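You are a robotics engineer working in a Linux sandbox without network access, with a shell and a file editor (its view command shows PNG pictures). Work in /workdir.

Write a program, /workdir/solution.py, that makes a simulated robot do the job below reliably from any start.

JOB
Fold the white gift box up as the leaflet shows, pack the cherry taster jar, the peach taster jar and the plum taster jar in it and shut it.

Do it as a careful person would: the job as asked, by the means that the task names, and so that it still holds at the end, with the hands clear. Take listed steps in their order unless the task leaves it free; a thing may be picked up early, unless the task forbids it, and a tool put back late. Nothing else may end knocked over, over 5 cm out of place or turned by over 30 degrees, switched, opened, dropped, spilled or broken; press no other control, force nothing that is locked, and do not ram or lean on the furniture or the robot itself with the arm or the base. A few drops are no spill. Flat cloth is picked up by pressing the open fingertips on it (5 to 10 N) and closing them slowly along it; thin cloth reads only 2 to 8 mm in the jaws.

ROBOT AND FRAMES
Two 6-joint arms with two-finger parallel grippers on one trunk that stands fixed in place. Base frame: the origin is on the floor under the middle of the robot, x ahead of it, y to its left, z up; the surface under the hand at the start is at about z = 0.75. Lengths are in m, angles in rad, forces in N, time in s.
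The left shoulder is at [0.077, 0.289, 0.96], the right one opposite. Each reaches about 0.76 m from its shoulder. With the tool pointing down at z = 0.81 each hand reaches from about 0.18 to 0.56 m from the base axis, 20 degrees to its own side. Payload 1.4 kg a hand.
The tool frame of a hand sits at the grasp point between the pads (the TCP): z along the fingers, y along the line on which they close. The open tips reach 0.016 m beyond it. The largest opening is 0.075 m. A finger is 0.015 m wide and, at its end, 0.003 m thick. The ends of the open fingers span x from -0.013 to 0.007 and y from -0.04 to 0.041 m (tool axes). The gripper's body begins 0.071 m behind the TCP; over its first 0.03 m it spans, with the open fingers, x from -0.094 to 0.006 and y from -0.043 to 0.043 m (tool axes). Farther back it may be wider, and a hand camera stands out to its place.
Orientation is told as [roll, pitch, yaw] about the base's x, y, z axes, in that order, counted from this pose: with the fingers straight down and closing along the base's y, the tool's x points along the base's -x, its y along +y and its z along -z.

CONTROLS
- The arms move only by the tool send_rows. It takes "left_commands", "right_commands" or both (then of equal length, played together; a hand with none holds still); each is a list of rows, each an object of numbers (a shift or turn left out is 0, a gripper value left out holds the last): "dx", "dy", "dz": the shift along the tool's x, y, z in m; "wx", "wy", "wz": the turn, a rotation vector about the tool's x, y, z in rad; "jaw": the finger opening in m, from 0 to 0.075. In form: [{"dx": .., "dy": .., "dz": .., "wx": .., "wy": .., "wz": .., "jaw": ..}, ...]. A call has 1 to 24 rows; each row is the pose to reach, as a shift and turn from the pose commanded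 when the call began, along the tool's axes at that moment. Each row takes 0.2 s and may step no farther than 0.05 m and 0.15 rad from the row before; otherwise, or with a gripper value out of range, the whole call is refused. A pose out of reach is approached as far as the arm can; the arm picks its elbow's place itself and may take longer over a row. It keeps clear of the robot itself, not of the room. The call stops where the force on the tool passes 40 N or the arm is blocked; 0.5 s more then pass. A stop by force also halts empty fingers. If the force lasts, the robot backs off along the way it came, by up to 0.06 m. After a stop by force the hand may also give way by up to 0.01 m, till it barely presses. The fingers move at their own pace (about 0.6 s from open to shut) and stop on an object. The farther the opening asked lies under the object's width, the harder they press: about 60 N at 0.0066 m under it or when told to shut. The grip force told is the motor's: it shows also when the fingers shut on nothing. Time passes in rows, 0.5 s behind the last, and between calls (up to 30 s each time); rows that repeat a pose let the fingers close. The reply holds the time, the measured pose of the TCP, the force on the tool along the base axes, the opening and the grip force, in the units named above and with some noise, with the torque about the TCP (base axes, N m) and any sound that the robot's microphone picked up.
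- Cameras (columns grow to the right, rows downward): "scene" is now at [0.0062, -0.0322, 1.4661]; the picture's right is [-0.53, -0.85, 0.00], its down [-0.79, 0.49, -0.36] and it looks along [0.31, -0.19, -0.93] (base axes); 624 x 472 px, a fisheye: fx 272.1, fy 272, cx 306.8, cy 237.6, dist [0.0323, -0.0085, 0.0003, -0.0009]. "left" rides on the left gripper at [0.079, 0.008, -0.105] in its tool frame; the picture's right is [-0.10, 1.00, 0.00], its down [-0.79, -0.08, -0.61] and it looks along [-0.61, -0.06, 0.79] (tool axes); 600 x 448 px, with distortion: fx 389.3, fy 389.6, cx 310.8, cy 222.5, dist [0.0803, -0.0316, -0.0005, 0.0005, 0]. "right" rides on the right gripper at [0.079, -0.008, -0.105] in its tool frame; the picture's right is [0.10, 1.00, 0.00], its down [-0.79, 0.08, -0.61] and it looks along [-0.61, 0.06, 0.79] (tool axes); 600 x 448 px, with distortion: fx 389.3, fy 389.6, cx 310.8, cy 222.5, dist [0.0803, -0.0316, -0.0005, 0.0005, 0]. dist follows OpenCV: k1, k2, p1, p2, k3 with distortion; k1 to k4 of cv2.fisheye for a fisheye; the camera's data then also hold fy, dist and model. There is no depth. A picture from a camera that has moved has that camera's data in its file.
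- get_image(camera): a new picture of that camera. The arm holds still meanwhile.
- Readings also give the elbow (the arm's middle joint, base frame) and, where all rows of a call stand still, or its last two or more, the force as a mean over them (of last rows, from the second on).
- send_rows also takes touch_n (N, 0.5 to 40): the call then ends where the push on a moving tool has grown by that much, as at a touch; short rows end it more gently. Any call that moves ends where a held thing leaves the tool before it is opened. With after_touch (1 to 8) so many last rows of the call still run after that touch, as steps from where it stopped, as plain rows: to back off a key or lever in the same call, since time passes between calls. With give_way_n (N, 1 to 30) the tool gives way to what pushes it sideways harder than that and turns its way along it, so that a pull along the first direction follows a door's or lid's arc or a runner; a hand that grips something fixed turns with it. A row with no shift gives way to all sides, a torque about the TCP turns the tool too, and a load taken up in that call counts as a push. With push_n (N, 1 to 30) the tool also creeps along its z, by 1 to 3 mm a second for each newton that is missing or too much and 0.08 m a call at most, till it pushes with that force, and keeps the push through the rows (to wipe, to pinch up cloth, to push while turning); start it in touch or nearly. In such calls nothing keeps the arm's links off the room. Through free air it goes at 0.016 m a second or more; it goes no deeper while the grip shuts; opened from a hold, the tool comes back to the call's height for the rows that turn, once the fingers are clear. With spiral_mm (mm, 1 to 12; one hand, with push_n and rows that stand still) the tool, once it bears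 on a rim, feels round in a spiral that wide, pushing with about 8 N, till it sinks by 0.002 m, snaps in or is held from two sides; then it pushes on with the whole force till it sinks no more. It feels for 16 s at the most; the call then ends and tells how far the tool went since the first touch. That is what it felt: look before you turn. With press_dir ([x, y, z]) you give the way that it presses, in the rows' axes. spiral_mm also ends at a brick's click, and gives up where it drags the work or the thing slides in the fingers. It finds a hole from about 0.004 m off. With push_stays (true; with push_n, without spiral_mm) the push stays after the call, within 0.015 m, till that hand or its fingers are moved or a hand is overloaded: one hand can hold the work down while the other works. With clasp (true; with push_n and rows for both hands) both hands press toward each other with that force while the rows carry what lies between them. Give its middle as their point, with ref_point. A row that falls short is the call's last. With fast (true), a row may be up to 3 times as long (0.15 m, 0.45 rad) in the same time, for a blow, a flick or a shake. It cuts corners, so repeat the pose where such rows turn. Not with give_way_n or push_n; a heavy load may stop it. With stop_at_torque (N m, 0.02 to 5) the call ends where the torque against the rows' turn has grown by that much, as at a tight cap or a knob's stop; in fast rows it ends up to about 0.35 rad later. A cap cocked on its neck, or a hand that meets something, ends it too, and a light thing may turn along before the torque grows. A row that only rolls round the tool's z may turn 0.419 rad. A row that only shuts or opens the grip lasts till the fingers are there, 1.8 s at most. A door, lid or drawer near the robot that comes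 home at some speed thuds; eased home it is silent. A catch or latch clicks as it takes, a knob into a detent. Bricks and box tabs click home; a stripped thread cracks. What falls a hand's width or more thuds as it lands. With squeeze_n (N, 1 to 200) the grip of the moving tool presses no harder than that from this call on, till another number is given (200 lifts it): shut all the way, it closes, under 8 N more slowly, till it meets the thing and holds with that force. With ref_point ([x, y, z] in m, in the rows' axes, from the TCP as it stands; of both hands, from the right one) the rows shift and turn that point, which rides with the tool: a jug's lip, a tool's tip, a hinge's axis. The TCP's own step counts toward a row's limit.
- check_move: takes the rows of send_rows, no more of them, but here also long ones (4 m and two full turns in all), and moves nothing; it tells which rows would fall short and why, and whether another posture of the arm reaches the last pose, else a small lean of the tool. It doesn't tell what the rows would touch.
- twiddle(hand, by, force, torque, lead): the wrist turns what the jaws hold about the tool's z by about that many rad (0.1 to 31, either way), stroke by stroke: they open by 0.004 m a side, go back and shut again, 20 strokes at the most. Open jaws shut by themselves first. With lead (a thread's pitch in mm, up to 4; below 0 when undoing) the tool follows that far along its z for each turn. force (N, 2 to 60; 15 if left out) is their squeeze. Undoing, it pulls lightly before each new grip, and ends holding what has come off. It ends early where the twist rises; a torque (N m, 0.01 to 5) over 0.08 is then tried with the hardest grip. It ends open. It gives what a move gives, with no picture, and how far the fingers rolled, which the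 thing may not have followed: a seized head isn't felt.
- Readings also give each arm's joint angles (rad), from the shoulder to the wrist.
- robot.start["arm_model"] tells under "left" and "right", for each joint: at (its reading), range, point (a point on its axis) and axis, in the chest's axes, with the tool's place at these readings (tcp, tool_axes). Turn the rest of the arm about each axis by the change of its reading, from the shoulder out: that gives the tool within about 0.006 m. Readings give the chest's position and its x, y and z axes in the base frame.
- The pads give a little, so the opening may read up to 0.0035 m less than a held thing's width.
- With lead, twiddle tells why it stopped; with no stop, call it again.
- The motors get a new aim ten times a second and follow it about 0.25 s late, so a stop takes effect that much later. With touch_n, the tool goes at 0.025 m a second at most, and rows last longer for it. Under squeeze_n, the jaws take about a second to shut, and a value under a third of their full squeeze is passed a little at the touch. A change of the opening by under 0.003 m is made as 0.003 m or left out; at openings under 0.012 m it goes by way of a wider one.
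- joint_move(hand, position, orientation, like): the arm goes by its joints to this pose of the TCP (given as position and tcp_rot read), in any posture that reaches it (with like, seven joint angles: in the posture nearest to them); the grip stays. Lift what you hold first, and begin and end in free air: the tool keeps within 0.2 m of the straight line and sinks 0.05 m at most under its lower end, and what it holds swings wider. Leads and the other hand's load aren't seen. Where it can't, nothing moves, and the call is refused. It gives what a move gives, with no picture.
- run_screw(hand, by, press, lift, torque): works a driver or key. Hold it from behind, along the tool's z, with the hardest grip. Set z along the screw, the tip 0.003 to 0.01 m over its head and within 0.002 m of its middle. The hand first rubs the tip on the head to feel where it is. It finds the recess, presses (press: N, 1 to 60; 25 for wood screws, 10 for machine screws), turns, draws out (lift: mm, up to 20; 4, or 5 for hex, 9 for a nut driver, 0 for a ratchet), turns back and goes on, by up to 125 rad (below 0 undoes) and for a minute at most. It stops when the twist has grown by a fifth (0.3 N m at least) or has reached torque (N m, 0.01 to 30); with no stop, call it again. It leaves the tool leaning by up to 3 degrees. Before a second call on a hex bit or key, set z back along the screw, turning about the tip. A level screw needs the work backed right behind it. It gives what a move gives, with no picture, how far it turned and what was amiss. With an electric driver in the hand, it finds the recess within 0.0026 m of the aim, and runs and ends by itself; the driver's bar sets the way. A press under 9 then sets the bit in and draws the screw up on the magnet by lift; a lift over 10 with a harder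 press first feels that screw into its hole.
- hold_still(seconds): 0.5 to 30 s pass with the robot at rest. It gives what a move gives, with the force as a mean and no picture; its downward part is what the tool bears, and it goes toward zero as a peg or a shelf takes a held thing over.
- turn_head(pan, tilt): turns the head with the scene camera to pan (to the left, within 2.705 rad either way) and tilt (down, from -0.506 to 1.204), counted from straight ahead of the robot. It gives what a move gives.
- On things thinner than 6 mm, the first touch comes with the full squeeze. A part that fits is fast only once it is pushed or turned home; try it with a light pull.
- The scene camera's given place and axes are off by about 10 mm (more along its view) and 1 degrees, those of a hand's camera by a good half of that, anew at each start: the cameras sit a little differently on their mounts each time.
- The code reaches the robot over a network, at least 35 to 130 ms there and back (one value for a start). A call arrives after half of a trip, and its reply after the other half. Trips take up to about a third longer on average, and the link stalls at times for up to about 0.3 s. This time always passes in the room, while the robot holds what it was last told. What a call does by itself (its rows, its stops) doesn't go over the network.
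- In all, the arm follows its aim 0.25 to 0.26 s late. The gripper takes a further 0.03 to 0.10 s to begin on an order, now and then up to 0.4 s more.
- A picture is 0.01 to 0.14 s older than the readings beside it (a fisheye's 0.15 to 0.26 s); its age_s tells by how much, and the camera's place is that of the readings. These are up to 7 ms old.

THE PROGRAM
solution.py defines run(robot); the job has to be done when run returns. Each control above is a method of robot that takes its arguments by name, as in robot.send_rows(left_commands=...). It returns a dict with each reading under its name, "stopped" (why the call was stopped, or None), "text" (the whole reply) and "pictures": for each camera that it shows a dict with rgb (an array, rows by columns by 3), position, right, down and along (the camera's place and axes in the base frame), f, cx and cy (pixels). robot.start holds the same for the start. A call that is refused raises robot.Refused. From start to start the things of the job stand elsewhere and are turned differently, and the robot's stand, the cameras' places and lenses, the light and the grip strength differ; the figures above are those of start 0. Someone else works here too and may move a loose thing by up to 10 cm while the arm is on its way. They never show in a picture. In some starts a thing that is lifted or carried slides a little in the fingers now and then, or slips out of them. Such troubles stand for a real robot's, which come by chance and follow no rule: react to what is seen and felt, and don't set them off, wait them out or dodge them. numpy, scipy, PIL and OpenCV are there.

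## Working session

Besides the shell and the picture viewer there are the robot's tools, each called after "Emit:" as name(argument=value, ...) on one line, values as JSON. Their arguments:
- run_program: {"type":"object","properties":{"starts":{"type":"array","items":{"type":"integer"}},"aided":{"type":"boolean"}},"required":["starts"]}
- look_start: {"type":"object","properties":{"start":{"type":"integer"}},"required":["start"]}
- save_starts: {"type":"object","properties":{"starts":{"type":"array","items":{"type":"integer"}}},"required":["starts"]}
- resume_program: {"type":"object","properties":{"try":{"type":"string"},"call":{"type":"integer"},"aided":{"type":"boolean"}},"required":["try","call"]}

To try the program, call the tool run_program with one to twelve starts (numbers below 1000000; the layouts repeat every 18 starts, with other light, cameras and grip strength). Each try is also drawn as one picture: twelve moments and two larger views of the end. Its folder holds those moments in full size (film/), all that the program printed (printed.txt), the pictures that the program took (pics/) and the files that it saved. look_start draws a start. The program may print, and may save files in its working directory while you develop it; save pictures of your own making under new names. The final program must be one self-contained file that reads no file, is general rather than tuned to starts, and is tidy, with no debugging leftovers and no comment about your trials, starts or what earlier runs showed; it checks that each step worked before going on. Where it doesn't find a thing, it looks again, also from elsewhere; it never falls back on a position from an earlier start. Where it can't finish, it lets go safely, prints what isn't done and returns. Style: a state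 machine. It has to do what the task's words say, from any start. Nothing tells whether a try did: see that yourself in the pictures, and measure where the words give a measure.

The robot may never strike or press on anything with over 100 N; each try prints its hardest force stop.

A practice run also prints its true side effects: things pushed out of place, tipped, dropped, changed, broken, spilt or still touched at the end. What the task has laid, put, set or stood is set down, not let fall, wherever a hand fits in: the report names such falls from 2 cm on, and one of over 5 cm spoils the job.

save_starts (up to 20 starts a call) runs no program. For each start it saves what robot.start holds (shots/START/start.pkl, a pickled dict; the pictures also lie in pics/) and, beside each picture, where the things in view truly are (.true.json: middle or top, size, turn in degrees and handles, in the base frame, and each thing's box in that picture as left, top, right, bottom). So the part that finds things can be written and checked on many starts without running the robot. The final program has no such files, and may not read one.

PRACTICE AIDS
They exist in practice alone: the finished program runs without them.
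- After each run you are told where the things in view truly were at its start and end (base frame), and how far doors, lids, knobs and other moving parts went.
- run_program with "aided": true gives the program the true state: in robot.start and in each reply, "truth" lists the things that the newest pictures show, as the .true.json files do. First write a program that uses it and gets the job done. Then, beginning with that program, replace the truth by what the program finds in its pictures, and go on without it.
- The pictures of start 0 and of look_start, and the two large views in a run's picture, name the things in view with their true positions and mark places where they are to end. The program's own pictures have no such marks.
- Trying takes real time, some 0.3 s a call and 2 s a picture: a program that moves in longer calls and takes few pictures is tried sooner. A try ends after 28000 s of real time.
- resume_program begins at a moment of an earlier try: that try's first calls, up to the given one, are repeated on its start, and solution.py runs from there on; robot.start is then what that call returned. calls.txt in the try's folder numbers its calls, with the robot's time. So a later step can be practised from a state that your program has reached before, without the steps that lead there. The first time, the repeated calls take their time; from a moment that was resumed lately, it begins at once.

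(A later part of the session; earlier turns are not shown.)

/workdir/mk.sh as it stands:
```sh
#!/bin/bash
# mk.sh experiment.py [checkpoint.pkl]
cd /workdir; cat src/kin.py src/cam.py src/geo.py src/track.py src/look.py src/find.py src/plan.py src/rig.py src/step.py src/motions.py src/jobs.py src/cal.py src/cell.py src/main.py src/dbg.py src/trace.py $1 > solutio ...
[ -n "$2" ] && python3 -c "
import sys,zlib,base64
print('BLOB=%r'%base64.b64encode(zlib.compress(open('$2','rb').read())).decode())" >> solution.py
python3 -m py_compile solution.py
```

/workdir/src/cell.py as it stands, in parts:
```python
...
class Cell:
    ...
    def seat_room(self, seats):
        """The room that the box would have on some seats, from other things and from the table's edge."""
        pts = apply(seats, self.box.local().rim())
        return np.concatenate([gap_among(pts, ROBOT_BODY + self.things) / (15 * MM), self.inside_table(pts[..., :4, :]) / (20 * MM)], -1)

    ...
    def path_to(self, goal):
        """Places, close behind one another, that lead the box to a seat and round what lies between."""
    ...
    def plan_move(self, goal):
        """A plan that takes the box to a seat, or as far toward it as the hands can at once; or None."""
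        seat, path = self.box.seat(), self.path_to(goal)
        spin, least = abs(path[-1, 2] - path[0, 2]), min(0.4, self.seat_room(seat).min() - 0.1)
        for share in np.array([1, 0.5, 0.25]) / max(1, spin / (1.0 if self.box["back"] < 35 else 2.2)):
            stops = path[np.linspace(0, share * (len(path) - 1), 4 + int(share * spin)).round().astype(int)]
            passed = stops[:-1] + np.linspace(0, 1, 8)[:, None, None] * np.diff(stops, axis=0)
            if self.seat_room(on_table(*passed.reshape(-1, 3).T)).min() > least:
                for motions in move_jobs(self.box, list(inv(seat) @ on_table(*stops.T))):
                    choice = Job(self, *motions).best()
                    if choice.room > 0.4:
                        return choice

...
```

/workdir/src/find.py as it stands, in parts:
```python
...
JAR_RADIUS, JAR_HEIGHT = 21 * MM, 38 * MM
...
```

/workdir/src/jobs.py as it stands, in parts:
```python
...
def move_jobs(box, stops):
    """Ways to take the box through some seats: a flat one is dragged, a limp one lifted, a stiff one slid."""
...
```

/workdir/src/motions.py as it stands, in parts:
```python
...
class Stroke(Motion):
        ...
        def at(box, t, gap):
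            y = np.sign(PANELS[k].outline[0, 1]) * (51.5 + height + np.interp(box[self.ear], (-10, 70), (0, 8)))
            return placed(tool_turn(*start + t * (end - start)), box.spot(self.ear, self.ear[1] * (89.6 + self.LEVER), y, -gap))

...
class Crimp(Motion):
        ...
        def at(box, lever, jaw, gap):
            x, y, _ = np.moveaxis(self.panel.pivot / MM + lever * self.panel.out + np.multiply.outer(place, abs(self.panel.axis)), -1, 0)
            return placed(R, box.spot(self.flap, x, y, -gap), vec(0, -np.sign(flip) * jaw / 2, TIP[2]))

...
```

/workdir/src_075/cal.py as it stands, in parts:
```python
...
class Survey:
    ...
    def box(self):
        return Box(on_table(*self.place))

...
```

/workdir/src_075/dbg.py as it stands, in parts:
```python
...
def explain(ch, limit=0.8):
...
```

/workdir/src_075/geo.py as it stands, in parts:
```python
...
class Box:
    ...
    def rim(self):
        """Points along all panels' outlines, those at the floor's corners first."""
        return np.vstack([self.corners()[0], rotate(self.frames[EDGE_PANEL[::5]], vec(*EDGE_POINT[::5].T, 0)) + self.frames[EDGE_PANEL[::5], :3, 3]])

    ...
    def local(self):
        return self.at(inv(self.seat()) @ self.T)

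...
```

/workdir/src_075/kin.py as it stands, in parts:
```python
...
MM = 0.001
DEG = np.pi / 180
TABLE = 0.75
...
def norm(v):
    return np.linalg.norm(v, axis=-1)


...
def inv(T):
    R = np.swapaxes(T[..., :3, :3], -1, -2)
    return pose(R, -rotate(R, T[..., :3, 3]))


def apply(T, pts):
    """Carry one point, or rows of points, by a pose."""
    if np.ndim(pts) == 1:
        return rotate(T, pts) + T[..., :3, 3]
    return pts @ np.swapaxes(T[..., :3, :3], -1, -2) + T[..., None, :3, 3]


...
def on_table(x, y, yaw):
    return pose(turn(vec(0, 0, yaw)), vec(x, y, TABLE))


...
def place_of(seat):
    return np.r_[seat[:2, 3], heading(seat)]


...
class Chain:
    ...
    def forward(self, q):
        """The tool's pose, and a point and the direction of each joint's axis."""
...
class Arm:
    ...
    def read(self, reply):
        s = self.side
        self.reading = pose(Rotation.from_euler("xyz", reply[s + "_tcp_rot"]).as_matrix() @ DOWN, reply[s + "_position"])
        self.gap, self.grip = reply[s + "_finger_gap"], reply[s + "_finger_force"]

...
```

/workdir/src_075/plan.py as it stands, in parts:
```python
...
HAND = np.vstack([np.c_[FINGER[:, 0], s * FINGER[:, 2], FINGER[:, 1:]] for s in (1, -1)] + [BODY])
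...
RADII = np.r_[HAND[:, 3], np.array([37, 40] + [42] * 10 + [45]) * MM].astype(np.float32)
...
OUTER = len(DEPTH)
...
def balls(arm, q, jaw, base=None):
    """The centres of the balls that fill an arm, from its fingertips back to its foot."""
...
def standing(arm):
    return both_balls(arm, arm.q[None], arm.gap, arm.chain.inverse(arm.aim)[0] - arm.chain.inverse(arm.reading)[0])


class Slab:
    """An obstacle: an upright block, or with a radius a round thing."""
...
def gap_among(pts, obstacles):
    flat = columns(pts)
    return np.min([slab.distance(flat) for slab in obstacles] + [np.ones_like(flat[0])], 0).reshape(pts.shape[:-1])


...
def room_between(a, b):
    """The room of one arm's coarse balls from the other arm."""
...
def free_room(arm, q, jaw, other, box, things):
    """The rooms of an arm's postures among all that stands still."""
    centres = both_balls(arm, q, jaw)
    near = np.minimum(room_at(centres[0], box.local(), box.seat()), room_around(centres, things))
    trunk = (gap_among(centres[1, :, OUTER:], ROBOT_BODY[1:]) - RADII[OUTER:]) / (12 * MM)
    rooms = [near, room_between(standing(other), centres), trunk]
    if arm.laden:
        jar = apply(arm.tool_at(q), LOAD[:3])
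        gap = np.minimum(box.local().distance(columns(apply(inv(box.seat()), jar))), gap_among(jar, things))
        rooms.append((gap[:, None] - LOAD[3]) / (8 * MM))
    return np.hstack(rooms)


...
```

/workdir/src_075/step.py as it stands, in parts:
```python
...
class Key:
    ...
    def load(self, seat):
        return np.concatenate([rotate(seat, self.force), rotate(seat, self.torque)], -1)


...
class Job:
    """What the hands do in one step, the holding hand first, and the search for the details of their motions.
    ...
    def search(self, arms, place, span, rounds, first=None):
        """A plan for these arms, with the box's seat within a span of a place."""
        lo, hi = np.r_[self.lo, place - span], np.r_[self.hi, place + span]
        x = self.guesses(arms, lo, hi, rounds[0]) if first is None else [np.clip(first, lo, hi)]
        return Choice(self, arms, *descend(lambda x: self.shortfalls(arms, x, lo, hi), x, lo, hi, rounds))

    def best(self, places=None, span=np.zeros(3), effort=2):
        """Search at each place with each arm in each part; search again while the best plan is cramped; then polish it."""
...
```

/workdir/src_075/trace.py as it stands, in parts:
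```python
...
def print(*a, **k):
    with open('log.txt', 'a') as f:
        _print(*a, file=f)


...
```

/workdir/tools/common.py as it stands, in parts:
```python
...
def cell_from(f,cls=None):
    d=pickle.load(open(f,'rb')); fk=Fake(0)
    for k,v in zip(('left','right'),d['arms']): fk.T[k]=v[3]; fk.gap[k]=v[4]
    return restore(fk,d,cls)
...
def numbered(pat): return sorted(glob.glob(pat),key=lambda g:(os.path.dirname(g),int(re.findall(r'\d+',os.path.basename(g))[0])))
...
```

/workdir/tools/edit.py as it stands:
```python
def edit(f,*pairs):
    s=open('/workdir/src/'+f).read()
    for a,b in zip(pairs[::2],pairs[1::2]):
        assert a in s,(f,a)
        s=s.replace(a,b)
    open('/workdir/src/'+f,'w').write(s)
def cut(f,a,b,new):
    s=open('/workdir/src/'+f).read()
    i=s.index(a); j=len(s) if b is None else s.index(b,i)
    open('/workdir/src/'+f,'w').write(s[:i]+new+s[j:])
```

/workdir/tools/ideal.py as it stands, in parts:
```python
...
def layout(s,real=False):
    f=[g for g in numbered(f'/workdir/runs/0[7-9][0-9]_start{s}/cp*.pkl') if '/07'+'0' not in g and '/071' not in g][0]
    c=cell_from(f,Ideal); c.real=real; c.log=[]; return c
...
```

```bash
cd /workdir; export OMP_NUM_THREADS=1; cat > tools/moved.py <<'EOF'
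import pickle,glob,re,os,sys,numpy as np
for d in sorted(glob.glob('/workdir/runs/%s_start*'%sys.argv[1])):
    cps=sorted(glob.glob(d+'/cp*.pkl'),key=lambda g:int(re.findall(r'\d+',os.path.basename(g))[0])); last={}; out=[]
    for f in cps:
        T=pickle.load(open(f,'rb'))['true']
        for n,t in T.items():
            if isinstance(n,str) and isinstance(t,dict) and 'centre' in t and 'box' not in n:
                c=np.array(t['centre'])
                if n in last and np.linalg.norm(c-last[n])>0.006 and not ('jar' in n and (c[2]>0.79 or last[n][2]>0.79)): out.append('%s %s %d'%(os.path.basename(f)[2:-4],n[:6],1000*np.linalg.norm(c-last[n])))
                last[n]=c
    f=d+'/log.txt' if os.path.exists(d+'/log.txt') else d+'/printed.txt'
    prev=None
    for l in open(f):
        m=re.search(r'\((-?\d+) (-?\d+) y(-?\d+) t\d+\)',l)
        if ' do ' in l: job=l.split()[2]; first=True
        if m:
            p=np.array(list(map(int,m.groups())))
            if prev is not None and first and np.linalg.norm(p-prev)>8: out.append('BOX t%s %s'%(l.split()[0],p-prev))
            prev=p; first=False
    print(d[-11:],len(cps),out)
EOF
python3 tools/moved.py '07[2-5]'; cat /tmp/w/a.txt
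```

```text
/072_start0 1 []
/072_start1 1 []
072_start10 1 []
072_start11 1 []
/072_start2 1 []
/072_start3 1 []
/072_start4 1 []
/072_start5 1 []
/072_start6 1 []
/072_start7 1 []
/072_start8 1 []
/072_start9 1 []
/073_start1 94 ['68 front 66', '68 back 46', '68 lid 100', '87 front 27', '87 back 33', '87 lid 64', '87 tuck 236', '101 front 59', '101 back 25', '101 lid 65', '101 tuck 105', '120 front 21', '120 back 6', '120 lid 9', '120 tuck 17', '136 front 18', '153 front 23', '205 front 42', '205 back 12', '205 lid 40', '205 tuck 67', '228 front 105', '228 back 86', '228 lid 108', '248 front 19', '248 back 14', '248 lid 21', '248 tuck 168', '267 back 10', '267 lid 16', '267 tuck 22', '284 front 26', '284 back 33', '284 lid 101', '284 tuck 167', '322 front 31', '337 front 107', '337 back 29', '337 lid 45', '337 tuck 79', '357 front 142', '357 back 167', '357 lid 205', '357 tuck 248', '375 front 17', '375 back 16', '375 lid 62', '375 tuck 111', '390 front 90', '390 back 73', '390 lid 88', '390 tuck 103', '440 front 20', '440 back 25', '440 lid 27', '440 tuck 28', '499 back 9', '499 lid 30', '499 tuck 52', '512 front 104', '512 back 108', '512 lid 167', '512 tuck 226', '545 front 24', '545 back 40', '545 lid 57', '545 tuck 73', '559 front 111', '559 back 97', '559 lid 153', '574 front 46', '574 back 49', '574 lid 52', '574 tuck 181', '587 front 114', '587 back 94', '587 lid 147', '587 tuck 199', '601 front 133', '601 back 68', '601 lid 116', '601 tuck 165', '616 front 140', '616 back 65', '616 lid 118', '616 tuck 169', '631 front 118', '631 back 91', '631 lid 142', '631 tuck 192', '646 front 54', '646 back 67', '646 lid 97', '646 tuck 126', '661 front 58', '661 back 68', '661 lid 98', '661 tuck 126', '676 front 130', '676 back 82', '676 lid 130', '676 tuck 178', '691 front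 109', '691 back 104', '691 lid 152', '691 tuck 199', '759 front 65', '759 back 57', '759 lid 85', '759 tuck 113', '775 front 87', '775 back 76', '775 lid 111', '775 tuck 145', '793 tuck 7', '825 front 31', '825 back 40', '825 lid 58', '825 tuck 77', '856 front 153', '856 back 43', '856 lid 86', '900 back 10', '900 lid 38', '900 tuck 81', '915 front 145', '915 back 204', '915 lid 205', '915 tuck 206', '948 front 6', '1029 cherry 8', '1029 peach  9', '1029 plum t 35', '1029 front 10', '1029 back 22', '1029 taster 26', '1029 lid 20', '1029 tuck 20', '1058 cherry 9', '1058 peach  14', '1058 front 15', '1058 lid 12', '1058 tuck 12', '1073 cherry 23', '1073 front 23', '1073 back 18', '1073 lid 17', '1073 tuck 14', '1089 tuck 7', '1113 cherry 63', '1113 peach  40', '1113 plum t 35', '1113 front 24', '1113 back 77', '1113 lid 74', '1113 tuck 68', '1180 cherry 13', '1180 peach  12', '1180 plum t 12', '1180 front 16', '1180 back 15', '1180 lid 14', '1180 tuck 10', '1197 tuck 13', 'BOX t433 [ -2 -16  -2]', 'BOX t656 [11 -5 -5]', 'BOX t2483 [13 -4  7]']
073_start11 63 ['93 front 66', '93 back 53', '93 lid 54', '93 tuck 54', '110 front 15', '124 front 80', '124 back 55', '124 lid 103', '124 tuck 156', '139 front 72', '139 back 47', '139 lid 80', '139 tuck 118', '156 front 17', '175 front 14', '175 back 20', '175 lid 24', '175 tuck 31', '190 front 32', '190 back 40', '190 lid 53', '190 tuck 66', '214 front 66', '214 tuck 269', '231 tuck 265', '254 front 78', '254 back 24', '254 lid 90', '254 tuck 154', '269 front 111', '269 back 135', '269 lid 149', '269 tuck 163', '287 front 7', '287 back 19', '287 lid 69', '287 tuck 115', '302 front 98', '302 back 56', '302 lid 55', '302 tuck 58', '344 front 83', '344 back 42', '344 lid 39', '344 tuck 38', '361 back 8', '361 lid 31', '361 tuck 53',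 '374 front 116', '374 back 93', '374 lid 152', '374 tuck 210', '407 front 59', '407 back 51', '407 lid 79', '407 tuck 105', '458 front 24', '458 back 38', '458 lid 53', '458 tuck 69', '491 front 119', '491 back 92', '491 lid 143', '524 back 8', '524 lid 35', '524 tuck 151', '537 front 77', '537 back 134', '537 lid 139', '537 tuck 144', '571 front 6', '649 cherry 28', '649 peach  36', '649 plum t 48', '649 front 24', '649 back 44', '649 lid 46', '649 tuck 49', '684 cherry 95', '684 peach  75', '684 plum t 127', '684 front 32', '684 back 172', '684 lid 176', '684 tuck 181', '727 cherry 12', '727 peach  11', '727 plum t 9', '727 front 10', '727 back 11', '727 tuck 24', '745 tuck 12', 'BOX t219 [11  6  0]', 'BOX t495 [-7 16  0]']
/073_start2 61 ['64 front 83', '64 back 50', '64 lid 109', '64 tuck 168', '78 front 26', '78 back 6', '78 lid 21', '78 tuck 35', '94 front 18', '111 front 22', '125 front 72', '125 back 101', '125 lid 136', '125 tuck 174', '148 front 21', '148 back 23', '148 lid 90', '148 tuck 154', '165 front 32', '180 front 115', '180 back 71', '180 lid 75', '180 tuck 91', '195 front 116', '195 back 126', '195 lid 175', '195 tuck 227', '213 front 7', '213 back 16', '213 lid 72', '213 tuck 125', '228 front 54', '228 back 237', '228 lid 251', '228 tuck 264', '262 front 60', '262 back 7', '262 lid 14', '262 tuck 21', '280 back 6', '280 lid 22', '280 tuck 38', '313 front 103', '313 back 72', '313 lid 66', '313 tuck 63', '330 lid 6', '330 tuck 10', '361 front 39', '361 back 54', '361 lid 78', '361 tuck 101', '392 front 125', '392 back 80', '392 lid 128', '425 back 10', '425 lid 36', '425 tuck 124', '440 front 142', '440 back 193', '440 lid 193', '440 tuck 194', '521 cherry 18', '521 front 23', '521 back 25', '521 lid 25', '521 tuck 26', '556 tuck 6', '571 cherry 36',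 '571 peach  55', '571 plum t 83', '571 front 43', '571 back 82', '571 lid 83', '571 tuck 84', '608 lid 6', '608 tuck 29', '625 tuck 14']
/073_start3 13 ['76 front 48', '76 back 15', '76 lid 26', '76 tuck 45', '92 front 28', '92 back 50', '92 lid 87', '92 tuck 122', '108 front 18', '125 front 21', '139 front 102', '139 back 98', '139 lid 128', '139 tuck 164', '153 front 55', '153 back 31', '153 lid 59', '153 tuck 91', '191 front 22', '191 back 40', '191 lid 63', '191 tuck 86', '205 front 17', '205 back 23', '205 lid 30', '233 front 53', '233 back 62', '233 lid 122', '233 tuck 199', '250 front 35', '265 front 170', '265 back 96', '265 lid 68', '265 tuck 51']
074_start12 58 ['76 lid 6', '76 tuck 9', '90 front 71', '90 back 142', '90 lid 195', '90 tuck 249', '104 front 15', '104 back 26', '104 lid 35', '119 front 30', '119 back 18', '119 lid 24', '119 tuck 77', '133 front 36', '133 back 27', '133 lid 23', '133 tuck 22', '149 front 19', '166 front 24', '187 front 24', '187 back 28', '187 lid 77', '187 tuck 127', '204 front 27', '219 front 54', '219 back 82', '219 lid 103', '219 tuck 126', '247 front 17', '247 back 17', '247 lid 81', '247 tuck 145', '262 front 124', '262 back 28', '262 lid 31', '262 tuck 38', '297 back 9', '297 lid 32', '297 tuck 56', '312 front 72', '312 back 114', '312 lid 130', '312 tuck 146', '358 tuck 8', '403 front 43', '403 back 26', '403 lid 44', '403 tuck 61', '438 back 14', '438 lid 39', '438 tuck 65', '455 front 76', '455 back 110', '455 lid 111', '455 tuck 112', '470 front 20', '470 back 17', '470 lid 17', '470 tuck 16', '518 front 18', '518 back 44', '518 lid 45', '518 tuck 46', '647 cherry 89', '647 peach  36', '647 front 69', '647 back 63', '647 lid 64', '647 tuck 66', '677 cherry 38', '677 peach  17', '677 plum t 33', '677 front 44', '677 back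 23', '677 lid 25', '677 tuck 25', '697 peach  7', '697 plum t 10', '697 front 10', '697 back 8', '740 tuck 30', '757 tuck 14', '779 cherry 7', '779 back 7', '779 lid 10', '779 tuck 10', '800 cherry 46', '800 peach  45', '800 plum t 44', '800 front 47', '800 back 47', '800 lid 51', '800 tuck 55', '844 cherry 10', '844 peach  11', '844 plum t 14', '844 front 12', '844 back 13', '844 lid 37', '844 tuck 64', '868 lid 17', '868 tuck 35', '889 cherry 6', '889 peach  9', '889 plum t 13', '889 front 11', '889 back 10', '889 lid 28', '889 tuck 44', '910 cherry 37', '910 peach  37', '910 plum t 38', '910 front 39', '910 back 40', '910 lid 46', '910 tuck 51']
/074_start3 42 ['65 front 56', '65 back 23', '65 lid 63', '79 front 105', '79 back 43', '79 lid 91', '79 tuck 100', '93 front 41', '93 back 42', '93 lid 75', '93 tuck 39', '107 front 89', '107 back 38', '107 lid 90', '107 tuck 143', '121 front 54', '121 back 40', '121 lid 55', '121 tuck 77', '137 front 20', '155 front 21', '169 front 42', '169 back 37', '169 lid 77', '169 tuck 116', '186 front 53', '186 back 67', '186 lid 146', '186 tuck 224', '203 front 33', '203 back 15', '203 lid 32', '203 tuck 49', '218 front 137', '218 back 150', '218 lid 163', '218 tuck 181', '236 front 9', '236 back 17', '236 lid 67', '236 tuck 116', '251 front 77', '251 back 61', '251 lid 74', '251 tuck 84', '286 back 8', '286 lid 32', '286 tuck 54', '301 front 55', '301 back 88', '301 lid 98', '301 tuck 109', '335 lid 7', '335 tuck 12', '380 front 43', '380 back 18', '380 lid 32', '413 back 11', '413 lid 36', '413 tuck 69', '428 front 97', '428 back 106', '428 lid 105', '428 tuck 106', '476 front 68', '476 back 21', '476 lid 23', '476 tuck 24', '538 cherry 28', '538 peach  22', '538 plum t 47', '538 front 51', '538 back 20', '538 lid 21', '538 tuck 21',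 '596 cherry 8', '596 peach  14', '596 plum t 20', '596 front 15', '596 back 19', '596 lid 18', '596 tuck 19', '614 tuck 31', '631 tuck 14', '646 cherry 41', '646 peach  37', '646 plum t 32', '646 front 37', '646 back 38', '646 lid 37', '646 tuck 36', '711 lid 71', '711 tuck 152', 'BOX t469 [ 9 -3 -4]']
/074_start4 40 ['67 front 73', '67 back 44', '67 lid 84', '67 tuck 128', '81 front 127', '81 back 80', '81 lid 93', '96 front 52', '96 back 36', '96 lid 61', '96 tuck 211', '111 front 20', '111 back 22', '111 lid 36', '111 tuck 51', '127 front 9', '143 front 16', '160 front 22', '180 front 70', '180 back 70', '180 lid 129', '180 tuck 191', '197 front 94', '197 back 26', '197 lid 94', '197 tuck 159', '214 front 72', '214 back 23', '214 lid 84', '214 tuck 143', '229 front 95', '229 back 143', '229 lid 178', '229 tuck 217', '247 front 7', '247 back 18', '247 lid 73', '247 tuck 127', '262 front 151', '262 back 33', '262 lid 29', '262 tuck 28', '297 back 9', '297 lid 31', '297 tuck 54', '312 front 42', '312 back 74', '312 lid 84', '312 tuck 93', '372 cherry 17', '372 peach  18', '372 plum t 20', '372 front 22', '372 back 17', '372 lid 14', '387 tuck 11', '417 front 67', '417 back 50', '417 lid 51', '417 tuck 58', '450 back 11', '450 lid 37', '450 tuck 61', '465 front 84', '465 back 105', '465 lid 105', '465 tuck 106', '500 taster 32', '546 front 65', '546 back 10', '546 lid 10', '546 tuck 12', 'BOX t434 [12  4 -7]']
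/074_start8 49 ['66 cherry 18', '66 peach  14', '66 plum t 12', '66 front 104', '66 back 38', '66 lid 74', '66 taster 14', '81 front 76', '81 back 67', '81 lid 97', '81 tuck 233', '95 front 45', '95 back 15', '95 lid 45', '95 tuck 74', '111 front 19', '128 front 22', '146 front 85', '146 back 88', '146 lid 141', '146 tuck 202', '161 front 42', '161 back 32', '161 lid 32', '161 tuck 35', '178 front 28', '193 front 38', '193 back 104', '193 lid 135', '193 tuck 166', '211 front 7', '211 back 16', '211 lid 67', '211 tuck 117', '226 front 192', '226 back 100', '226 lid 93', '226 tuck 86', '261 lid 21', '261 tuck 34', '274 front 69', '274 back 152', '274 lid 171', '274 tuck 189', '316 front 164', '316 back 153', '316 lid 186', '316 tuck 221', '333 lid 16', '333 tuck 27', '350 lid 15', '350 tuck 27', '375 back 9', '375 lid 27', '375 tuck 46', '390 front 20', '390 back 105', '390 lid 115', '390 tuck 123', '405 front 112', '405 back 32', '405 lid 45', '405 tuck 58', '453 lid 17', '453 tuck 27', '466 front 41', '466 back 119', '466 lid 119', '466 tuck 121', '549 cherry 78', '549 front 54', '549 back 110', '549 lid 110', '549 tuck 111', '564 cherry 83', '564 front 27', '564 back 105', '564 lid 105', '564 tuck 106', '613 cherry 66', '613 peach  32', '613 front 47', '613 back 62', '613 lid 62', '613 tuck 64', '666 cherry 56', '666 peach  24', '666 front 40', '666 back 48', '666 lid 48', '666 tuck 49', '683 cherry 27', '683 peach  26', '683 plum t 26', '683 front 25', '683 back 30', '683 lid 28', '683 tuck 35', '700 tuck 11', '731 cherry 83', '731 peach  51', '731 plum t 23', '731 front 69', '731 back 58', '731 lid 56', '731 tuck 51', '799 lid 69', '799 tuck 155']
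075_start18 39 ['66 back 56', '66 lid 46', '66 tuck 38', '82 front 79', '101 front 22', '118 back 24', '118 lid 92', '118 front 20', '118 tuck 159', '135 front 29', '150 back 100', '150 lid 144', '150 front 17', '150 tuck 187', '168 back 14', '168 lid 65', '168 front 7', '168 tuck 113', '183 back 17', '183 lid 13', '183 front 135', '183 tuck 15', '200 back 22', '200 lid 23', '200 front 21', '200 tuck 25', '218 back 24', '218 lid 27', '218 front 14', '218 tuck 29', '233 back 61', '233 lid 63', '233 front 54', '233 tuck 65', '267 back 8', '267 lid 30', '267 tuck 50', '282 back 46', '282 lid 64', '282 front 19', '282 tuck 83', '337 tuck 8', '376 back 29', '376 lid 34', '376 front 43', '376 tuck 41', '409 back 11', '409 lid 39', '409 tuck 64', '424 back 116', '424 lid 116', '424 front 82', '424 tuck 117', '474 back 7', '474 lid 6', '474 front 59', '559 cherry 22', '559 peach  27', '559 plum t 40', '559 back 14', '559 lid 15', '559 front 50', '559 tuck 17', '615 cherry 16', '615 peach  9', '615 plum t 23', '615 back 16', '615 lid 16', '615 front 19', '615 tuck 15', '633 lid 7', '633 tuck 32', '650 tuck 16', '719 lid 70', '719 tuck 151']
075_start24 40 ['70 front 73', '70 back 93', '70 lid 106', '86 front 21', '86 tuck 119', '104 front 21', '122 front 23', '122 back 28', '122 lid 97', '122 tuck 165', '139 front 30', '154 front 89', '154 back 80', '154 lid 77', '154 tuck 77', '172 back 18', '172 lid 66', '172 tuck 111', '187 front 115', '187 back 133', '187 lid 136', '187 tuck 139', '205 front 19', '205 back 22', '205 lid 23', '205 tuck 25', '222 front 16', '222 back 22', '222 lid 25', '222 tuck 26', '239 front 7', '257 back 8', '257 lid 32', '257 tuck 53', '272 front 81', '272 back 110', '272 lid 118', '272 tuck 127', '326 tuck 8', '357 front 48', '357 back 71', '357 lid 82',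 '357 tuck 93', '392 back 13', '392 lid 40', '392 tuck 65', '407 front 113', '407 back 134', '407 lid 135', '407 tuck 135', '457 front 85', '457 back 16', '457 lid 15', '457 tuck 14', '482 peach  30', '565 cherry 29', '565 peach  31', '565 plum t 43', '565 front 53', '565 back 8', '565 lid 9', '565 tuck 10', '600 cherry 15', '600 peach  17', '600 plum t 13', '600 front 16', '600 back 19', '600 lid 15', '600 tuck 16', '618 tuck 31', '635 tuck 13', '650 cherry 42', '650 peach  55', '650 plum t 28', '650 front 42', '650 back 51', '650 lid 50', '650 tuck 46', '716 lid 70', '716 tuck 152']
075_start27 60 ['72 cherry 12', '72 peach  11', '72 plum t 11', '72 front 18', '72 back 78', '72 lid 119', '72 taster 12', '87 front 29', '87 back 60', '87 lid 104', '87 tuck 297', '103 front 105', '103 back 47', '103 lid 64', '103 tuck 100', '117 front 30', '117 back 83', '117 lid 122', '117 tuck 160', '133 front 102', '133 back 21', '133 lid 20', '133 tuck 58', '149 front 125', '149 back 12', '149 lid 45', '149 tuck 98', '168 cherry 20', '168 peach  17', '168 plum t 16', '168 front 57', '168 back 78', '168 lid 115', '168 taster 17', '168 tuck 154', '182 front 38', '182 back 37', '182 lid 54', '182 tuck 75', '198 front 20', '212 front 61', '212 back 55', '212 lid 72', '212 tuck 94', '226 cherry 13', '226 peach  13', '226 plum t 15', '226 front 46', '226 back 34', '226 lid 48', '226 taster 15', '226 tuck 67', '246 front 104', '246 back 12', '246 lid 67', '246 tuck 121', '261 front 55', '261 back 57', '261 lid 74', '261 tuck 94', '278 front 20', '293 front 122', '293 back 110', '293 lid 105', '310 front 24', '310 back 25', '310 lid 95', '310 tuck 225', '328 front 30', '343 front 31', '343 back 122', '343 lid 161', '343 tuck 198', '361 back 20', '361 lid 69', '361 tuck 116', '376 front 187',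 '376 back 54', '376 lid 45', '376 tuck 37', '410 back 9', '410 lid 32', '425 front 100', '425 back 142', '425 lid 154', '425 tuck 164', '462 front 58', '462 back 76', '462 lid 85', '462 tuck 96', '480 lid 6', '480 tuck 12', '523 front 30', '523 back 63', '523 lid 72', '523 tuck 79', '556 back 10', '556 lid 34', '556 tuck 55', '571 front 61', '571 back 109', '571 lid 110', '571 tuck 112', '586 front 102', '586 back 126', '586 lid 129', '586 tuck 134', '601 front 98', '601 back 114', '601 lid 117', '601 tuck 121', '616 front 14', '616 back 13', '616 lid 14', '616 tuck 14', '664 front 45', '664 back 51', '664 lid 50', '664 tuck 50', '790 peach  9', '790 front 7', '790 back 8', '790 lid 8', '790 tuck 7', '827 cherry 17', '827 peach  27', '827 plum t 8', '827 front 19', '827 back 23', '827 lid 23', '827 tuck 23', '862 cherry 38', '862 peach  51', '862 plum t 28', '862 front 51', '862 back 31', '862 lid 32', '862 tuck 32', '880 cherry 6', '880 peach  9', '880 plum t 9', '880 front 10', '880 back 11', '880 tuck 26', '897 tuck 12', '913 cherry 31', '913 peach  29', '913 plum t 32', '913 front 32', '913 back 30', '913 lid 30', '913 tuck 30', '952 cherry 40', '952 peach  39', '952 plum t 40', '952 front 43', '952 back 36', '952 lid 36', '952 tuck 38', '996 lid 70', '996 tuck 155']
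075_start28 46 ['65 back 59', '65 lid 81', '79 front 74', '79 back 48', '79 lid 60', '94 front 82', '94 back 40', '94 lid 99', '108 front 78', '108 back 48', '108 lid 47', '108 tuck 162', '123 front 117', '123 back 50', '123 lid 25', '123 tuck 35', '137 front 45', '137 back 53', '137 lid 94', '137 tuck 134', '151 front 133', '151 back 12', '151 lid 69', '165 front 120', '165 back 51', '165 lid 79', '165 tuck 205', '179 front 27', '179 back 32', '179 lid 44', '179 tuck 59', '210 front 18', '228 front 23', '244 front 88', '244 back 101', '244 lid 119', '244 tuck 138', '261 front 20', '261 back 25', '261 lid 95', '261 tuck 164', '279 front 29', '294 front 51', '294 back 127', '294 lid 159', '294 tuck 190', '312 back 15', '312 lid 65', '312 tuck 112', '327 cherry 106', '327 front 199', '327 back 161', '327 lid 156', '327 tuck 150', '361 back 7', '361 lid 26', '361 tuck 46', '376 front 75', '376 back 43', '376 lid 47', '376 tuck 56', '410 tuck 10', '425 front 6', '455 front 31', '455 back 39', '455 lid 51', '455 tuck 61', '492 front 6', '492 back 16', '492 lid 42', '492 tuck 67', '507 front 111', '507 back 130', '507 lid 130', '507 tuck 131', '557 front 139', '557 back 81', '557 lid 80', '557 tuck 79', '629 cherry 15', '673 peach  47', '673 plum t 42', '673 front 68', '673 back 6', '732 peach  97', '732 plum t 89', '732 front 120', '732 back 55', '732 lid 55', '732 tuck 55', '750 peach  6', '750 front 8', '750 back 7', '750 tuck 28', '767 tuck 13', '838 lid 72', '838 tuck 153']
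```

```bash
cd /workdir; export OMP_NUM_THREADS=1; cat /tmp/w/a.txt | tr '|' '\n' | awk '($6>0.15 || ($3<0.45 && $1!~/^28/))' | tr '\n' '|'; echo; grep -h -B2 -A3 "would meet" runs/075_start18/log.txt | cut -c1-420; sed -n 95,150p src/kin.py
```

```text
883 -- INSPECT n361 
883 look1 sh0.95 F=68 B=67 rfe=88 rbe=78 rO=24 rT=2 rI=1 lfe=88 lbe=89 lO=23 box(0.369 0.111 0.750 y-75 t0) ERR 1 -1 y-0.2 F-18 rfe-4 lfe-4 cpu 1
887 TEXT n363 left hand out of reach, approached as far as the arm can: row 8 (row 8: the arm would meet the robot's body; short by 0.004 m and 0.017 rad) [-0.195, -0.777, 0.0, 2.381, 1.033, 1.1, 0.08] [0.993, 0.789, 0.0, 1.236, 1.094, 1.62, -0.834]
888 TEXT n365 left hand out of reach, approached as far as the arm can: row 1 (row 1: the arm would meet the robot's body; short by 0.019 m and 0.052 rad) [-0.197, -0.777, 0.0, 2.381, 1.035, 1.1, 0.077] [0.993, 0.789, 0.0, 1.236, 1.094, 1.62, -0.834]
890 TEXT n367 left hand out of reach, approached as far as the arm can: row 1 (row 1: the arm would meet the robot's body; short by 0.019 m and 0.052 rad) [-0.197, -0.777, 0.0, 2.381, 1.035, 1.1, 0.077] [0.993, 0.789, 0.0, 1.236, 1.094, 1.62, -0.834]
inspect: the left arm is held up
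890 -- RECOVER n367 
897 -- INSPECT n370 

def heading(T):
    return np.arctan2(T[1, 0], T[0, 0])


def place_of(seat):
    return np.r_[seat[:2, 3], heading(seat)]


def apart(A, B):
    """How far two seats differ, taken at a hand's length from their middle."""
    return norm(A[:2, 3] - B[:2, 3]) + 0.12 * abs(wrap(heading(A) - heading(B)))


# ---------------------------------------------------------------- arms

class Chain:
    """Kinematics of one arm: a yaw joint, three pitch joints, a side bend and a roll."""
    LIVE = [0, 1, 3, 4, 5, 6]

    def __init__(self, start, side):
        m = start["arm_model"][side]
        chest = pose(np.array(start["chest axes"]).T, start["chest position"])
        self.at = np.array(m["at"])[self.LIVE]
        self.lo, self.hi = np.array(m["range"])[self.LIVE].T
        self.point = P = apply(chest, np.array(m["point"])[self.LIVE])
        self.axis = unit(rotate(chest, np.array(m["axis"])[self.LIVE]))
        self.lines = np.stack([np.c_[P, np.ones(6)], np.c_[self.axis, np.zeros(6)]], -1)
        self.twist = pose(skew(self.axis), np.cross(P, self.axis)) - np.diag([0, 0, 0, 1])
        self.tool = chest @ pose(Rotation.from_matrix(np.array(m["tool_axes"]).T).as_matrix(), m["tcp"])
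        wrist = P[5] + self.axis[5] * ((P[4] - P[5]) @ self.axis[5])
        self.wrist = apply(inv(self.tool), wrist)
        self.shoulder = norm(P[1, :2] - P[0, :2]), P[1, 2]
        self.links = norm(P[2] - P[1]), norm(P[3] - P[2]), norm(wrist - P[3])
        self.zero = self.angles(self.tool)[0]
        self.sign = np.sign(np.diag(self.angles(self.forward(self.at + 0.02 * np.eye(6))[0])[0] - self.zero))

    def forward(self, q):
        """The tool's pose, and a point and the direction of each joint's axis."""
        a = (q - self.at)[..., None, None]
        joints = np.eye(4) + np.sin(a) * self.twist + (1 - np.cos(a)) * (self.twist @ self.twist)
        for i in range(1, 6):
            joints[..., i, :, :] = joints[..., i - 1, :, :] @ joints[..., i, :, :]
        lines = joints[..., :3, :] @ self.lines
        return joints[..., 5, :, :] @ self.tool, lines[..., 0], lines[..., 1]

    def angles(self, T):
        """Geometric joint angles for tool poses, and the length of reach left over."""
        R, W = T[..., :3, :3], apply(T, self.wrist)
        dx, dy = W[..., 0] - self.point[0, 0], W[..., 1] - self.point[0, 1]
        yaw = np.arctan2(dy, dx)
        c, s = np.cos(yaw)[..., None], np.sin(yaw)[..., None]
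        out, side = R[..., 0, :] * c + R[..., 1, :] * s, R[..., 1, :] * c - R[..., 0, :] * s
        dip = np.arctan2(-R[..., 2, 2], out[..., 2])
        upper, fore, hand = self.links
        r = np.hypot(dx, dy) - hand * np.cos(dip) - self.shoulder[0]
```

```bash
cd /workdir; export OMP_NUM_THREADS=1; cat /tmp/w/a.txt | tr '|' '\n' | grep pl | awk '{printf "%s/%s ", $3,$6}'; echo; cat > /tmp/w/t.py <<'EOF'
exec(open('/workdir/tools/common.py').read())
c=cell_from(numbered('/workdir/runs/075_start18/cp*.pkl')[0]); arm=c.arms[0]
q=np.array([-0.195, -0.777, 2.381, 1.033, 1.1, 0.08])
print(arm.chain.lo,arm.chain.hi)
B=balls(arm,q,0.0,np.eye(4)); T,P,ax=arm.chain.forward(q)
print(P.round(3)); print(T.round(2)); print(np.c_[B,RADII][OUTER-15:].round(3).tolist())
EOF
python3 /tmp/w/t.py; sed -n 150,215p src/kin.py
```

```text
[-2.583 -1.536  0.035 -1.536  0.035 -2.059] [3.019 2.059 3.054 1.536 3.107 2.059]
[[ 0.06   0.3    0.919]
 [ 0.08   0.304  0.96 ]
 [-0.102  0.268  1.148]
 [ 0.14   0.316  1.2  ]
 [ 0.209  0.329  1.154]
 [ 0.193  0.31   1.108]]
[[-0.86 -0.03  0.51  0.22]
 [-0.24  0.9  -0.36  0.25]
 [-0.45 -0.43 -0.78  0.99]
 [ 0.    0.    0.    1.  ]]
[[0.22200000286102295, 0.28999999165534973, 1.065000057220459, 0.01899999938905239], [0.22100000083446503, 0.3149999976158142, 1.0529999732971191, 0.01899999938905239], [0.19099999964237213, 0.25600001215934753, 1.0609999895095825, 0.01899999938905239], [0.19099999964237213, 0.2809999883174896, 1.0490000247955322, 0.01899999938905239], [0.1899999976158142, 0.3059999942779541, 1.0360000133514404, 0.01899999938905239], [0.20399999618530273, 0.3019999861717224, 1.090999960899353, 0.032999999821186066], [0.18400000035762787, 0.31700000166893005, 1.1230000257492065, 0.03400000184774399], [0.1599999964237213, 0.29600000381469727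, 1.0809999704360962, 0.008999999612569809], [0.14100000262260437, 0.28999999165534973, 1.0709999799728394, 0.008999999612569809], [0.12200000137090683, 0.2849999964237213, 1.0609999895095825, 0.008999999612569809], [0.09300000220537186, 0.2720000147819519, 1.034999966621399, 0.027000000700354576], [0.24300000071525574, 0.335999995470047, 1.1740000247955322, 0.03700000047683716], [0.20900000631809235, 0.32899999618530273, 1.1540000438690186, 0.03999999910593033], [0.14000000059604645, 0.3160000145435333, 1.2000000476837158, 0.041999999433755875], [0.07699999958276749, 0.30300000309944153, 1.1990000009536743, 0.041999999433755875], [0.014000000432133675, 0.29100000858306885, 1.1990000009536743, 0.041999999433755875], [-0.04899999871850014, 0.27799999713897705, 1.1979999542236328, 0.041999999433755875], [-0.1120000034570694, 0.26600000262260437, 1.1970000267028809, 0.041999999433755875], [-0.10199999809265137, 0.2680000066757202, 1.1480000019073486, 0.041999999433755875], [-0.0560000017285347, 0.2770000100135803, 1.1009999513626099, 0.041999999433755875], [-0.010999999940395355, 0.28600001335144043, 1.0540000200271606, 0.041999999433755875], [0.03400000184774399, 0.29499998688697815, 1.0069999694824219, 0.041999999433755875], [0.07999999821186066, 0.30399999022483826, 0.9599999785423279, 0.041999999433755875], [0.05999999865889549, 0.30000001192092896, 0.9190000295639038, 0.04500000178813934]]
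        r = np.hypot(dx, dy) - hand * np.cos(dip) - self.shoulder[0]
        z = W[..., 2] + hand * np.sin(dip) - self.shoulder[1]
        span, aim = np.hypot(r, z), np.arctan2(-z, r)
        first = aim - np.arccos(np.clip((upper ** 2 + span ** 2 - fore ** 2) / (2 * upper * span), -1, 1))
        second = aim + np.arccos(np.clip((fore ** 2 + span ** 2 - upper ** 2) / (2 * fore * span), -1, 1))
        u = -out * np.sin(dip)[..., None] - R[..., 2, :] * np.cos(dip)[..., None]
        bend, roll = np.arcsin(np.clip(side[..., 2], -1, 1)), np.arctan2(u[..., 1], u[..., 0])
        return vec(yaw, first, second - first, dip - second, bend, roll), upper + fore - span

    def inverse(self, T):
        """Joint angles for tool poses, and the length of reach left over."""
        g, spare = self.angles(T)
        middle = (self.lo + self.hi) / 2
        return middle + wrap(self.at + self.sign * (g - self.zero) - middle), spare


TIP = np.array([0, 0, 16 * MM])
WIDE = 75 * MM
STIFFNESS = np.array([80.0, 80, 80, 10, 10, 10])


class Arm:
    """One arm: its readings, and how its true pose differs from them."""
    # Joint offsets (6), sag of the four loaded joints (4), lean (2) and shift (3) of the base, camera mount (6).
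    USUAL = np.r_[np.zeros(6), 0.0012, 0.001, 0.008, 0.01, 0, -0.019, np.zeros(9)]
    SPREAD = np.r_[0.008, 0.01, 0.01, 0.06, 0.04, 0.04, 0.0007, 0.0007, 0.004, 0.004,
                   0.006, 0.006, 0.02, 0.012, 0.012, 0.012, 0.012, 0.012, 0.004, 0.004, 0.006]
    # What each joint carries, in kg lumped at the joints and at the hand's middle.
    MASSES = np.triu(np.tile([0, 0.6, 1.1, 0.5, 0.5, 0, 1.2], (6, 1)))

    def __init__(self, start, side):
        self.side, self.chain = side, Chain(start, side)
        self.error = self.USUAL.copy()
        self.read(start)
        self.aim, self.jaw = self.reading, self.gap
        self.lens = View(start["pictures"][side])
        self.nominal_mount = inv(self.reading) @ self.lens.T
        self.astray, self.laden, self.trim = False, False, np.zeros(6)

    def read(self, reply):
        s = self.side
        self.reading = pose(Rotation.from_euler("xyz", reply[s + "_tcp_rot"]).as_matrix() @ DOWN, reply[s + "_position"])
        self.gap, self.grip = reply[s + "_finger_gap"], reply[s + "_finger_force"]

    def base(self):
        R, foot = turn(np.r_[self.error[10:12], 0]), self.chain.point[0]
        return pose(R, foot - R @ foot + self.error[12:15])

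    def bend(self, q):
        """True joint angles less their readings."""
        T, P, axes = self.chain.forward(q)
        masses = self.MASSES @ np.concatenate([P, apply(T, [-0.038, 0, -0.115])[..., None, :]], -2)
        moments = masses - self.MASSES.sum(1)[:, None] * P
        weight = 9.81 * (moments[..., 0] * axes[..., 1] - moments[..., 1] * axes[..., 0])
        return self.error[:6] + weight * np.r_[0, self.error[6:10], 0]

    def true_joints(self, reading):
        q = self.chain.inverse(reading)[0]
        return q + self.bend(q)

    def tool_at(self, q):
        return self.base() @ self.chain.forward(q)[0]

    @property
    def q(self):
        return self.true_joints(self.reading)
```

```bash
cd /workdir; export OMP_NUM_THREADS=1; cat > /tmp/w/ed.py <<'EOF'
exec(open('/workdir/tools/edit.py').read())
edit('plan.py','''    rooms = [near, room_between(standing(other), centres), trunk]
''','''    shoulder = (norm(centres[1, :, :len(HAND), None] - centres[1, :, None, -5:]).min(-1) - RADII[:len(HAND)] - RADII[-1]) / (12 * MM)
    rooms = [near, room_between(standing(other), centres), trunk, shoulder]
''')
EOF
python3 /tmp/w/ed.py; cat /tmp/w/a.txt | tr '|' '\n' | grep pl | awk '{printf "%s/%s ", $3,$6}'; echo; sed -i "s#runs/0\[7-9\]\[0-9\]_start{s}/cp#runs/0[7-9][0-9]_start{s}/cp#" tools/ideal.py; (python3 tools/ideal.py 10 > /tmp/w/b.txt 2>&1 &); REAL=1 timeout 560 python3 tools/ideal.py 9 2>&1 | cut -c1-1500; cat /tmp/w/b.txt | cut -c1-1500
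```

```text
plan: no way to raise the front wall
plan: no way to raise the front wall
plan: no way to raise the front wall
plan: no way to raise the front wall
Not done: raise the front wall; raise the back wall; crease the front wall; crease the back wall; fold the right front ear in; fold the right back ear in; fold the left front ear in; fold the left back ear in; raise the right side wall; raise the left side wall; roll the right side wall over; roll the left side wall over; pack the cherry jar; pack the peach jar; pack the plum jar; fold the right wing; fold the left wing; fold the tuck; crease the tuck; crease the right wing; crease the left wing; shut the lid
== 9 258s moves 1 sim 98: >(0.33,0.17,-73)~ NOMOVE NOMOVE NOMOVE NOMOVE B:l5/0.6 NOMOVE NOMOVE NOMOVE NOMOVE NOMOVE NOMOVE NOMOVE NOMOVE NOMOVE
```

```bash
cd /workdir; export OMP_NUM_THREADS=1; cat /tmp/w/b.txt | cut -c1-900; cat > /tmp/w/t.py <<'EOF'
exec(open('/workdir/tools/ideal.py').read())
VERBOSE=1
c=layout(9); c.box=c.box.at(on_table(.33,.17,-73*DEG))
print(place_of(c.tray.seat)/[1,1,DEG], place_of(c.table)/[1,1,DEG], place_of(c.leaflet.seat))
goal=on_table(.39,.18,20*DEG)
seat,path=c.box.seat(),c.path_to(goal)
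print((path[::3]/[1,1,DEG]).round(2).tolist()); print(c.seat_room(on_table(*path.T)).min(1).round(1))
spin=abs(path[-1,2]-path[0,2])
for share in np.array([1, 0.5, 0.25]) / max(1, spin):
    stops = path[np.linspace(0, share * (len(path) - 1), 4 + int(share * spin)).round().astype(int)]
    passed = stops[:-1] + np.linspace(0, 1, 8)[:, None, None] * np.diff(stops, axis=0)
    print(share,c.seat_room(on_table(*passed.reshape(-1, 3).T)).min())
    for motions in move_jobs(c.box, list(inv(seat) @ on_table(*stops.T))):
        explain(Job(c, *motions).best())
EOF
python3 /tmp/w/t.py
```

```text
[ 0.534 -0.128 55.   ] [ 0.654 -0.432 45.   ] [0.645 0.394 0.89 ]
[[0.33, 0.17, -73.0], [0.32, 0.17, -61.37], [0.33, 0.17, -49.75], [0.37, 0.14, -38.12], [0.38, 0.13, -26.5], [0.38, 0.13, -14.87], [0.4, 0.12, -3.25], [0.41, 0.13, 8.37], [0.39, 0.18, 20.0]]
[ 1.   1.1  0.7  0.2  0.2 -0.  -0.4 -0.7 -0.4  0.1  0.3  0.1  0.  -0.2 -0.   0.   0.   0.4  0.5  1.   0.9  1.4  1.2  1.2  0.8]
0.6160836506796717 -0.7333333333333333
  l cost 0.8 room 1.58 flaws 0.0 seat 0.8
  x 0.00 0.14 0.02 0.06 1.50 -0.01 0.02 1.49 -0.01 -0.09 -0.07 0.05 2.91 -0.03 0.03 2.91 0.33 0.17 -1.27
0.3080418253398359 -0.7333333333333333
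  r cost 0.8 room 1.60 flaws 0.0 seat 0.8
  x 0.19 -0.01 0.00 0.00 3.90 -0.01 0.03 3.91 -0.06 0.00 -0.00 -0.00 0.77 0.00 -0.00 0.77 0.33 0.17 -1.27
0.15402091266991794 0.16232531828184923
  r cost 0.8 room 1.60 flaws 0.0 seat 0.8
  x 0.18 -0.01 0.00 0.00 3.22 -0.00 -0.00 3.22 0.02 0.14 0.00 0.00 1.33 -0.00 0.00 1.33 0.33 0.17 -1.27
```

```bash
cd /workdir; export OMP_NUM_THREADS=1; pkill -f ideal.py; cat > /tmp/w/ed.py <<'EOF'
exec(open('/workdir/tools/edit.py').read())
edit('cell.py','''    @property
    def things(self):
        """What the hands and the box must keep clear of."""
        jars = [Slab(*foot[:2], 0, 0, 0, foot[2] - TABLE + JAR_HEIGHT, JAR_RADIUS) for name, foot in self.jars.items() if name != self.wanted]
        return [thing for thing in (self.tray, self.leaflet) if thing] + jars
''','''    @property
    def waiting_jars(self):
        return [Slab(*foot[:2], 0, 0, 0, foot[2] - TABLE + JAR_HEIGHT, JAR_RADIUS) for name, foot in self.jars.items() if name != self.wanted]

    @property
    def things(self):
        """What the hands and the box must keep clear of."""
        return [thing for thing in (self.tray, self.leaflet) if thing] + self.waiting_jars
''','''        spin, least = abs(path[-1, 2] - path[0, 2]), min(0.4, self.seat_room(seat).min() - 0.1)
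''','''        spin = abs(path[-1, 2] - path[0, 2])
''','''            if self.seat_room(on_table(*passed.reshape(-1, 3).T)).min() > least:
''','''            gaps = gap_among(apply(on_table(*passed.reshape(-1, 3).T), self.box.local().rim()), self.waiting_jars).min(1)
            if gaps.min() > min(8 * MM, gaps[0] - 2 * MM):
''')
EOF
python3 /tmp/w/ed.py; (timeout 570 python3 tools/ideal.py 10 > /tmp/w/b.txt 2>&1 &); timeout 570 python3 tools/ideal.py 9 2>&1 | cut -c1-1500; sleep 1; cat /tmp/w/b.txt | cut -c1-1500
```

```text
The box is folded, packed and shut.
== 9 304s moves 17 sim 0: >(0.35,0.15,-43)~ >(0.40,0.13,5) B:l0/1.8 F:l3/0.8 >(0.40,0.05,22) B:r2/1.1 F:l2/0.9 >(0.45,0.10,-10) B:l0/1.6 >(0.38,0.15,-103) rfe:l20/0.7 rbe:l29/0.6 lfe:r18/0.7 >(0.38,0.21,130)~ >(0.36,0.22,106) lbe:l12/0.8 >(0.37,0.16,-129)~ >(0.36,0.14,-98) rO:l0/1.2 lO:l1/1.1 >(0.35,0.14,-70) rO:l8/0.7 >(0.37,0.13,56) lO:l9/0.7 jar:r5/0.8 jar:r5/0.8 >(0.39,0.08,-179)~ jar:r6/0.7 >(0.39,0.05,-117) rW:l11/0.8 >(0.36,0.05,-89) lW:r8/0.9 >(0.42,0.07,-123) TK:r1/1.0 TK:l1/1.5 >(0.36,0.11,-128) rW:l12/0.8 >(0.38,0.01,-121) lW:r16/0.7 L:r1/1.6
The box is folded, packed and shut.
== 10 182s moves 9 sim 0: >(0.41,0.20,-19)~ >(0.41,0.17,12) B:l0/1.6 F:l3/0.8 >(0.39,0.08,30) B:r1/1.3 F:l4/1.2 >(0.46,0.14,-4) B:l0/1.6 >(0.36,0.13,-85) rfe:l20/0.8 !rbe:l32/0.5 lfe:r18/0.7 lbe:r24/0.7 rO:r0/1.6 lO:l0/1.5 rO:l13/0.7 >(0.38,-0.04,-89) lO:r13/0.6 >(0.37,0.05,-122) jar:r6/0.7 jar:r6/0.7 jar:r5/0.8 >(0.37,0.01,-87) rW:l2/1.1 lW:r6/1.1 >(0.37,0.05,-120) TK:r2/0.6 TK:l1/1.6 rW:l19/0.6 lW:r13/1.3 L:r1/1.6
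```

```bash
cd /workdir; export OMP_NUM_THREADS=1; python3 /tmp/w/jt.py > /tmp/w/a.txt 2>&1; cat /tmp/w/a.txt | tr '|' '\n' | grep -v "^ *28.* ch" | awk '{printf "%s %s/%s ", $2,$3,$6}'; echo; ./mk.sh exp/e46.py; cat exp/e46.py; python3 -c "import ast;ast.parse(open('solution.py').read())"; cp -r src src_076
```

```text
ch 0.90/0.00 ch 1.76/0.06 ch 1.46/0.09 pe 0.34/0.06 pe 0.89/0.00 pe 0.37/0.07 pe 0.64/0.01 pl 0.21/0.00 pl 1.47/0.00 pl 1.19/0.00 pl 0.37/0.00 ch 1.59/0.00 ch 1.55/0.00 pe 0.86/0.00 pe 0.91/0.00 pl 1.31/0.00 pl 1.14/0.00 ch 1.53/0.00 ch 1.18/0.00 pe 0.81/0.01 pe 0.69/0.00 pe 0.86/0.00 pl 1.34/0.00 pl 1.09/0.00 pe 0.96/0.00 pe 0.92/0.00 pl 0.00/0.01 pl 0.00/0.00 pl 1.28/0.00 ch 1.55/0.00 ch 1.33/0.00 pe 1.00/0.00 pe 0.92/0.00 pl 1.35/0.00 pl 1.19/0.00 ch 1.63/0.08 ch 1.47/0.05 ch 1.39/0.07 pe 0.25/0.07 pe 0.77/0.00 pe 0.57/0.00 pe 0.76/0.00 pl 1.24/0.12 pl 1.28/0.00 pl 1.33/0.00 ch 1.10/0.00 ch 0.53/0.00 pe 0.46/0.00 pe 0.93/0.00 pe 0.41/0.00 pe 0.91/0.00 pe 0.39/0.00 pe 0.92/0.00 pe 0.48/0.00 pe 0.92/0.00 pe 0.46/0.00 pe 0.95/0.00 pe 0.46/0.00 pe 0.93/0.00 pe 0.51/0.00 pe 0.67/0.00 pl 1.28/0.00 pl 0.87/0.00 
def run(robot):
    Traced(Counted(robot)).run()
```

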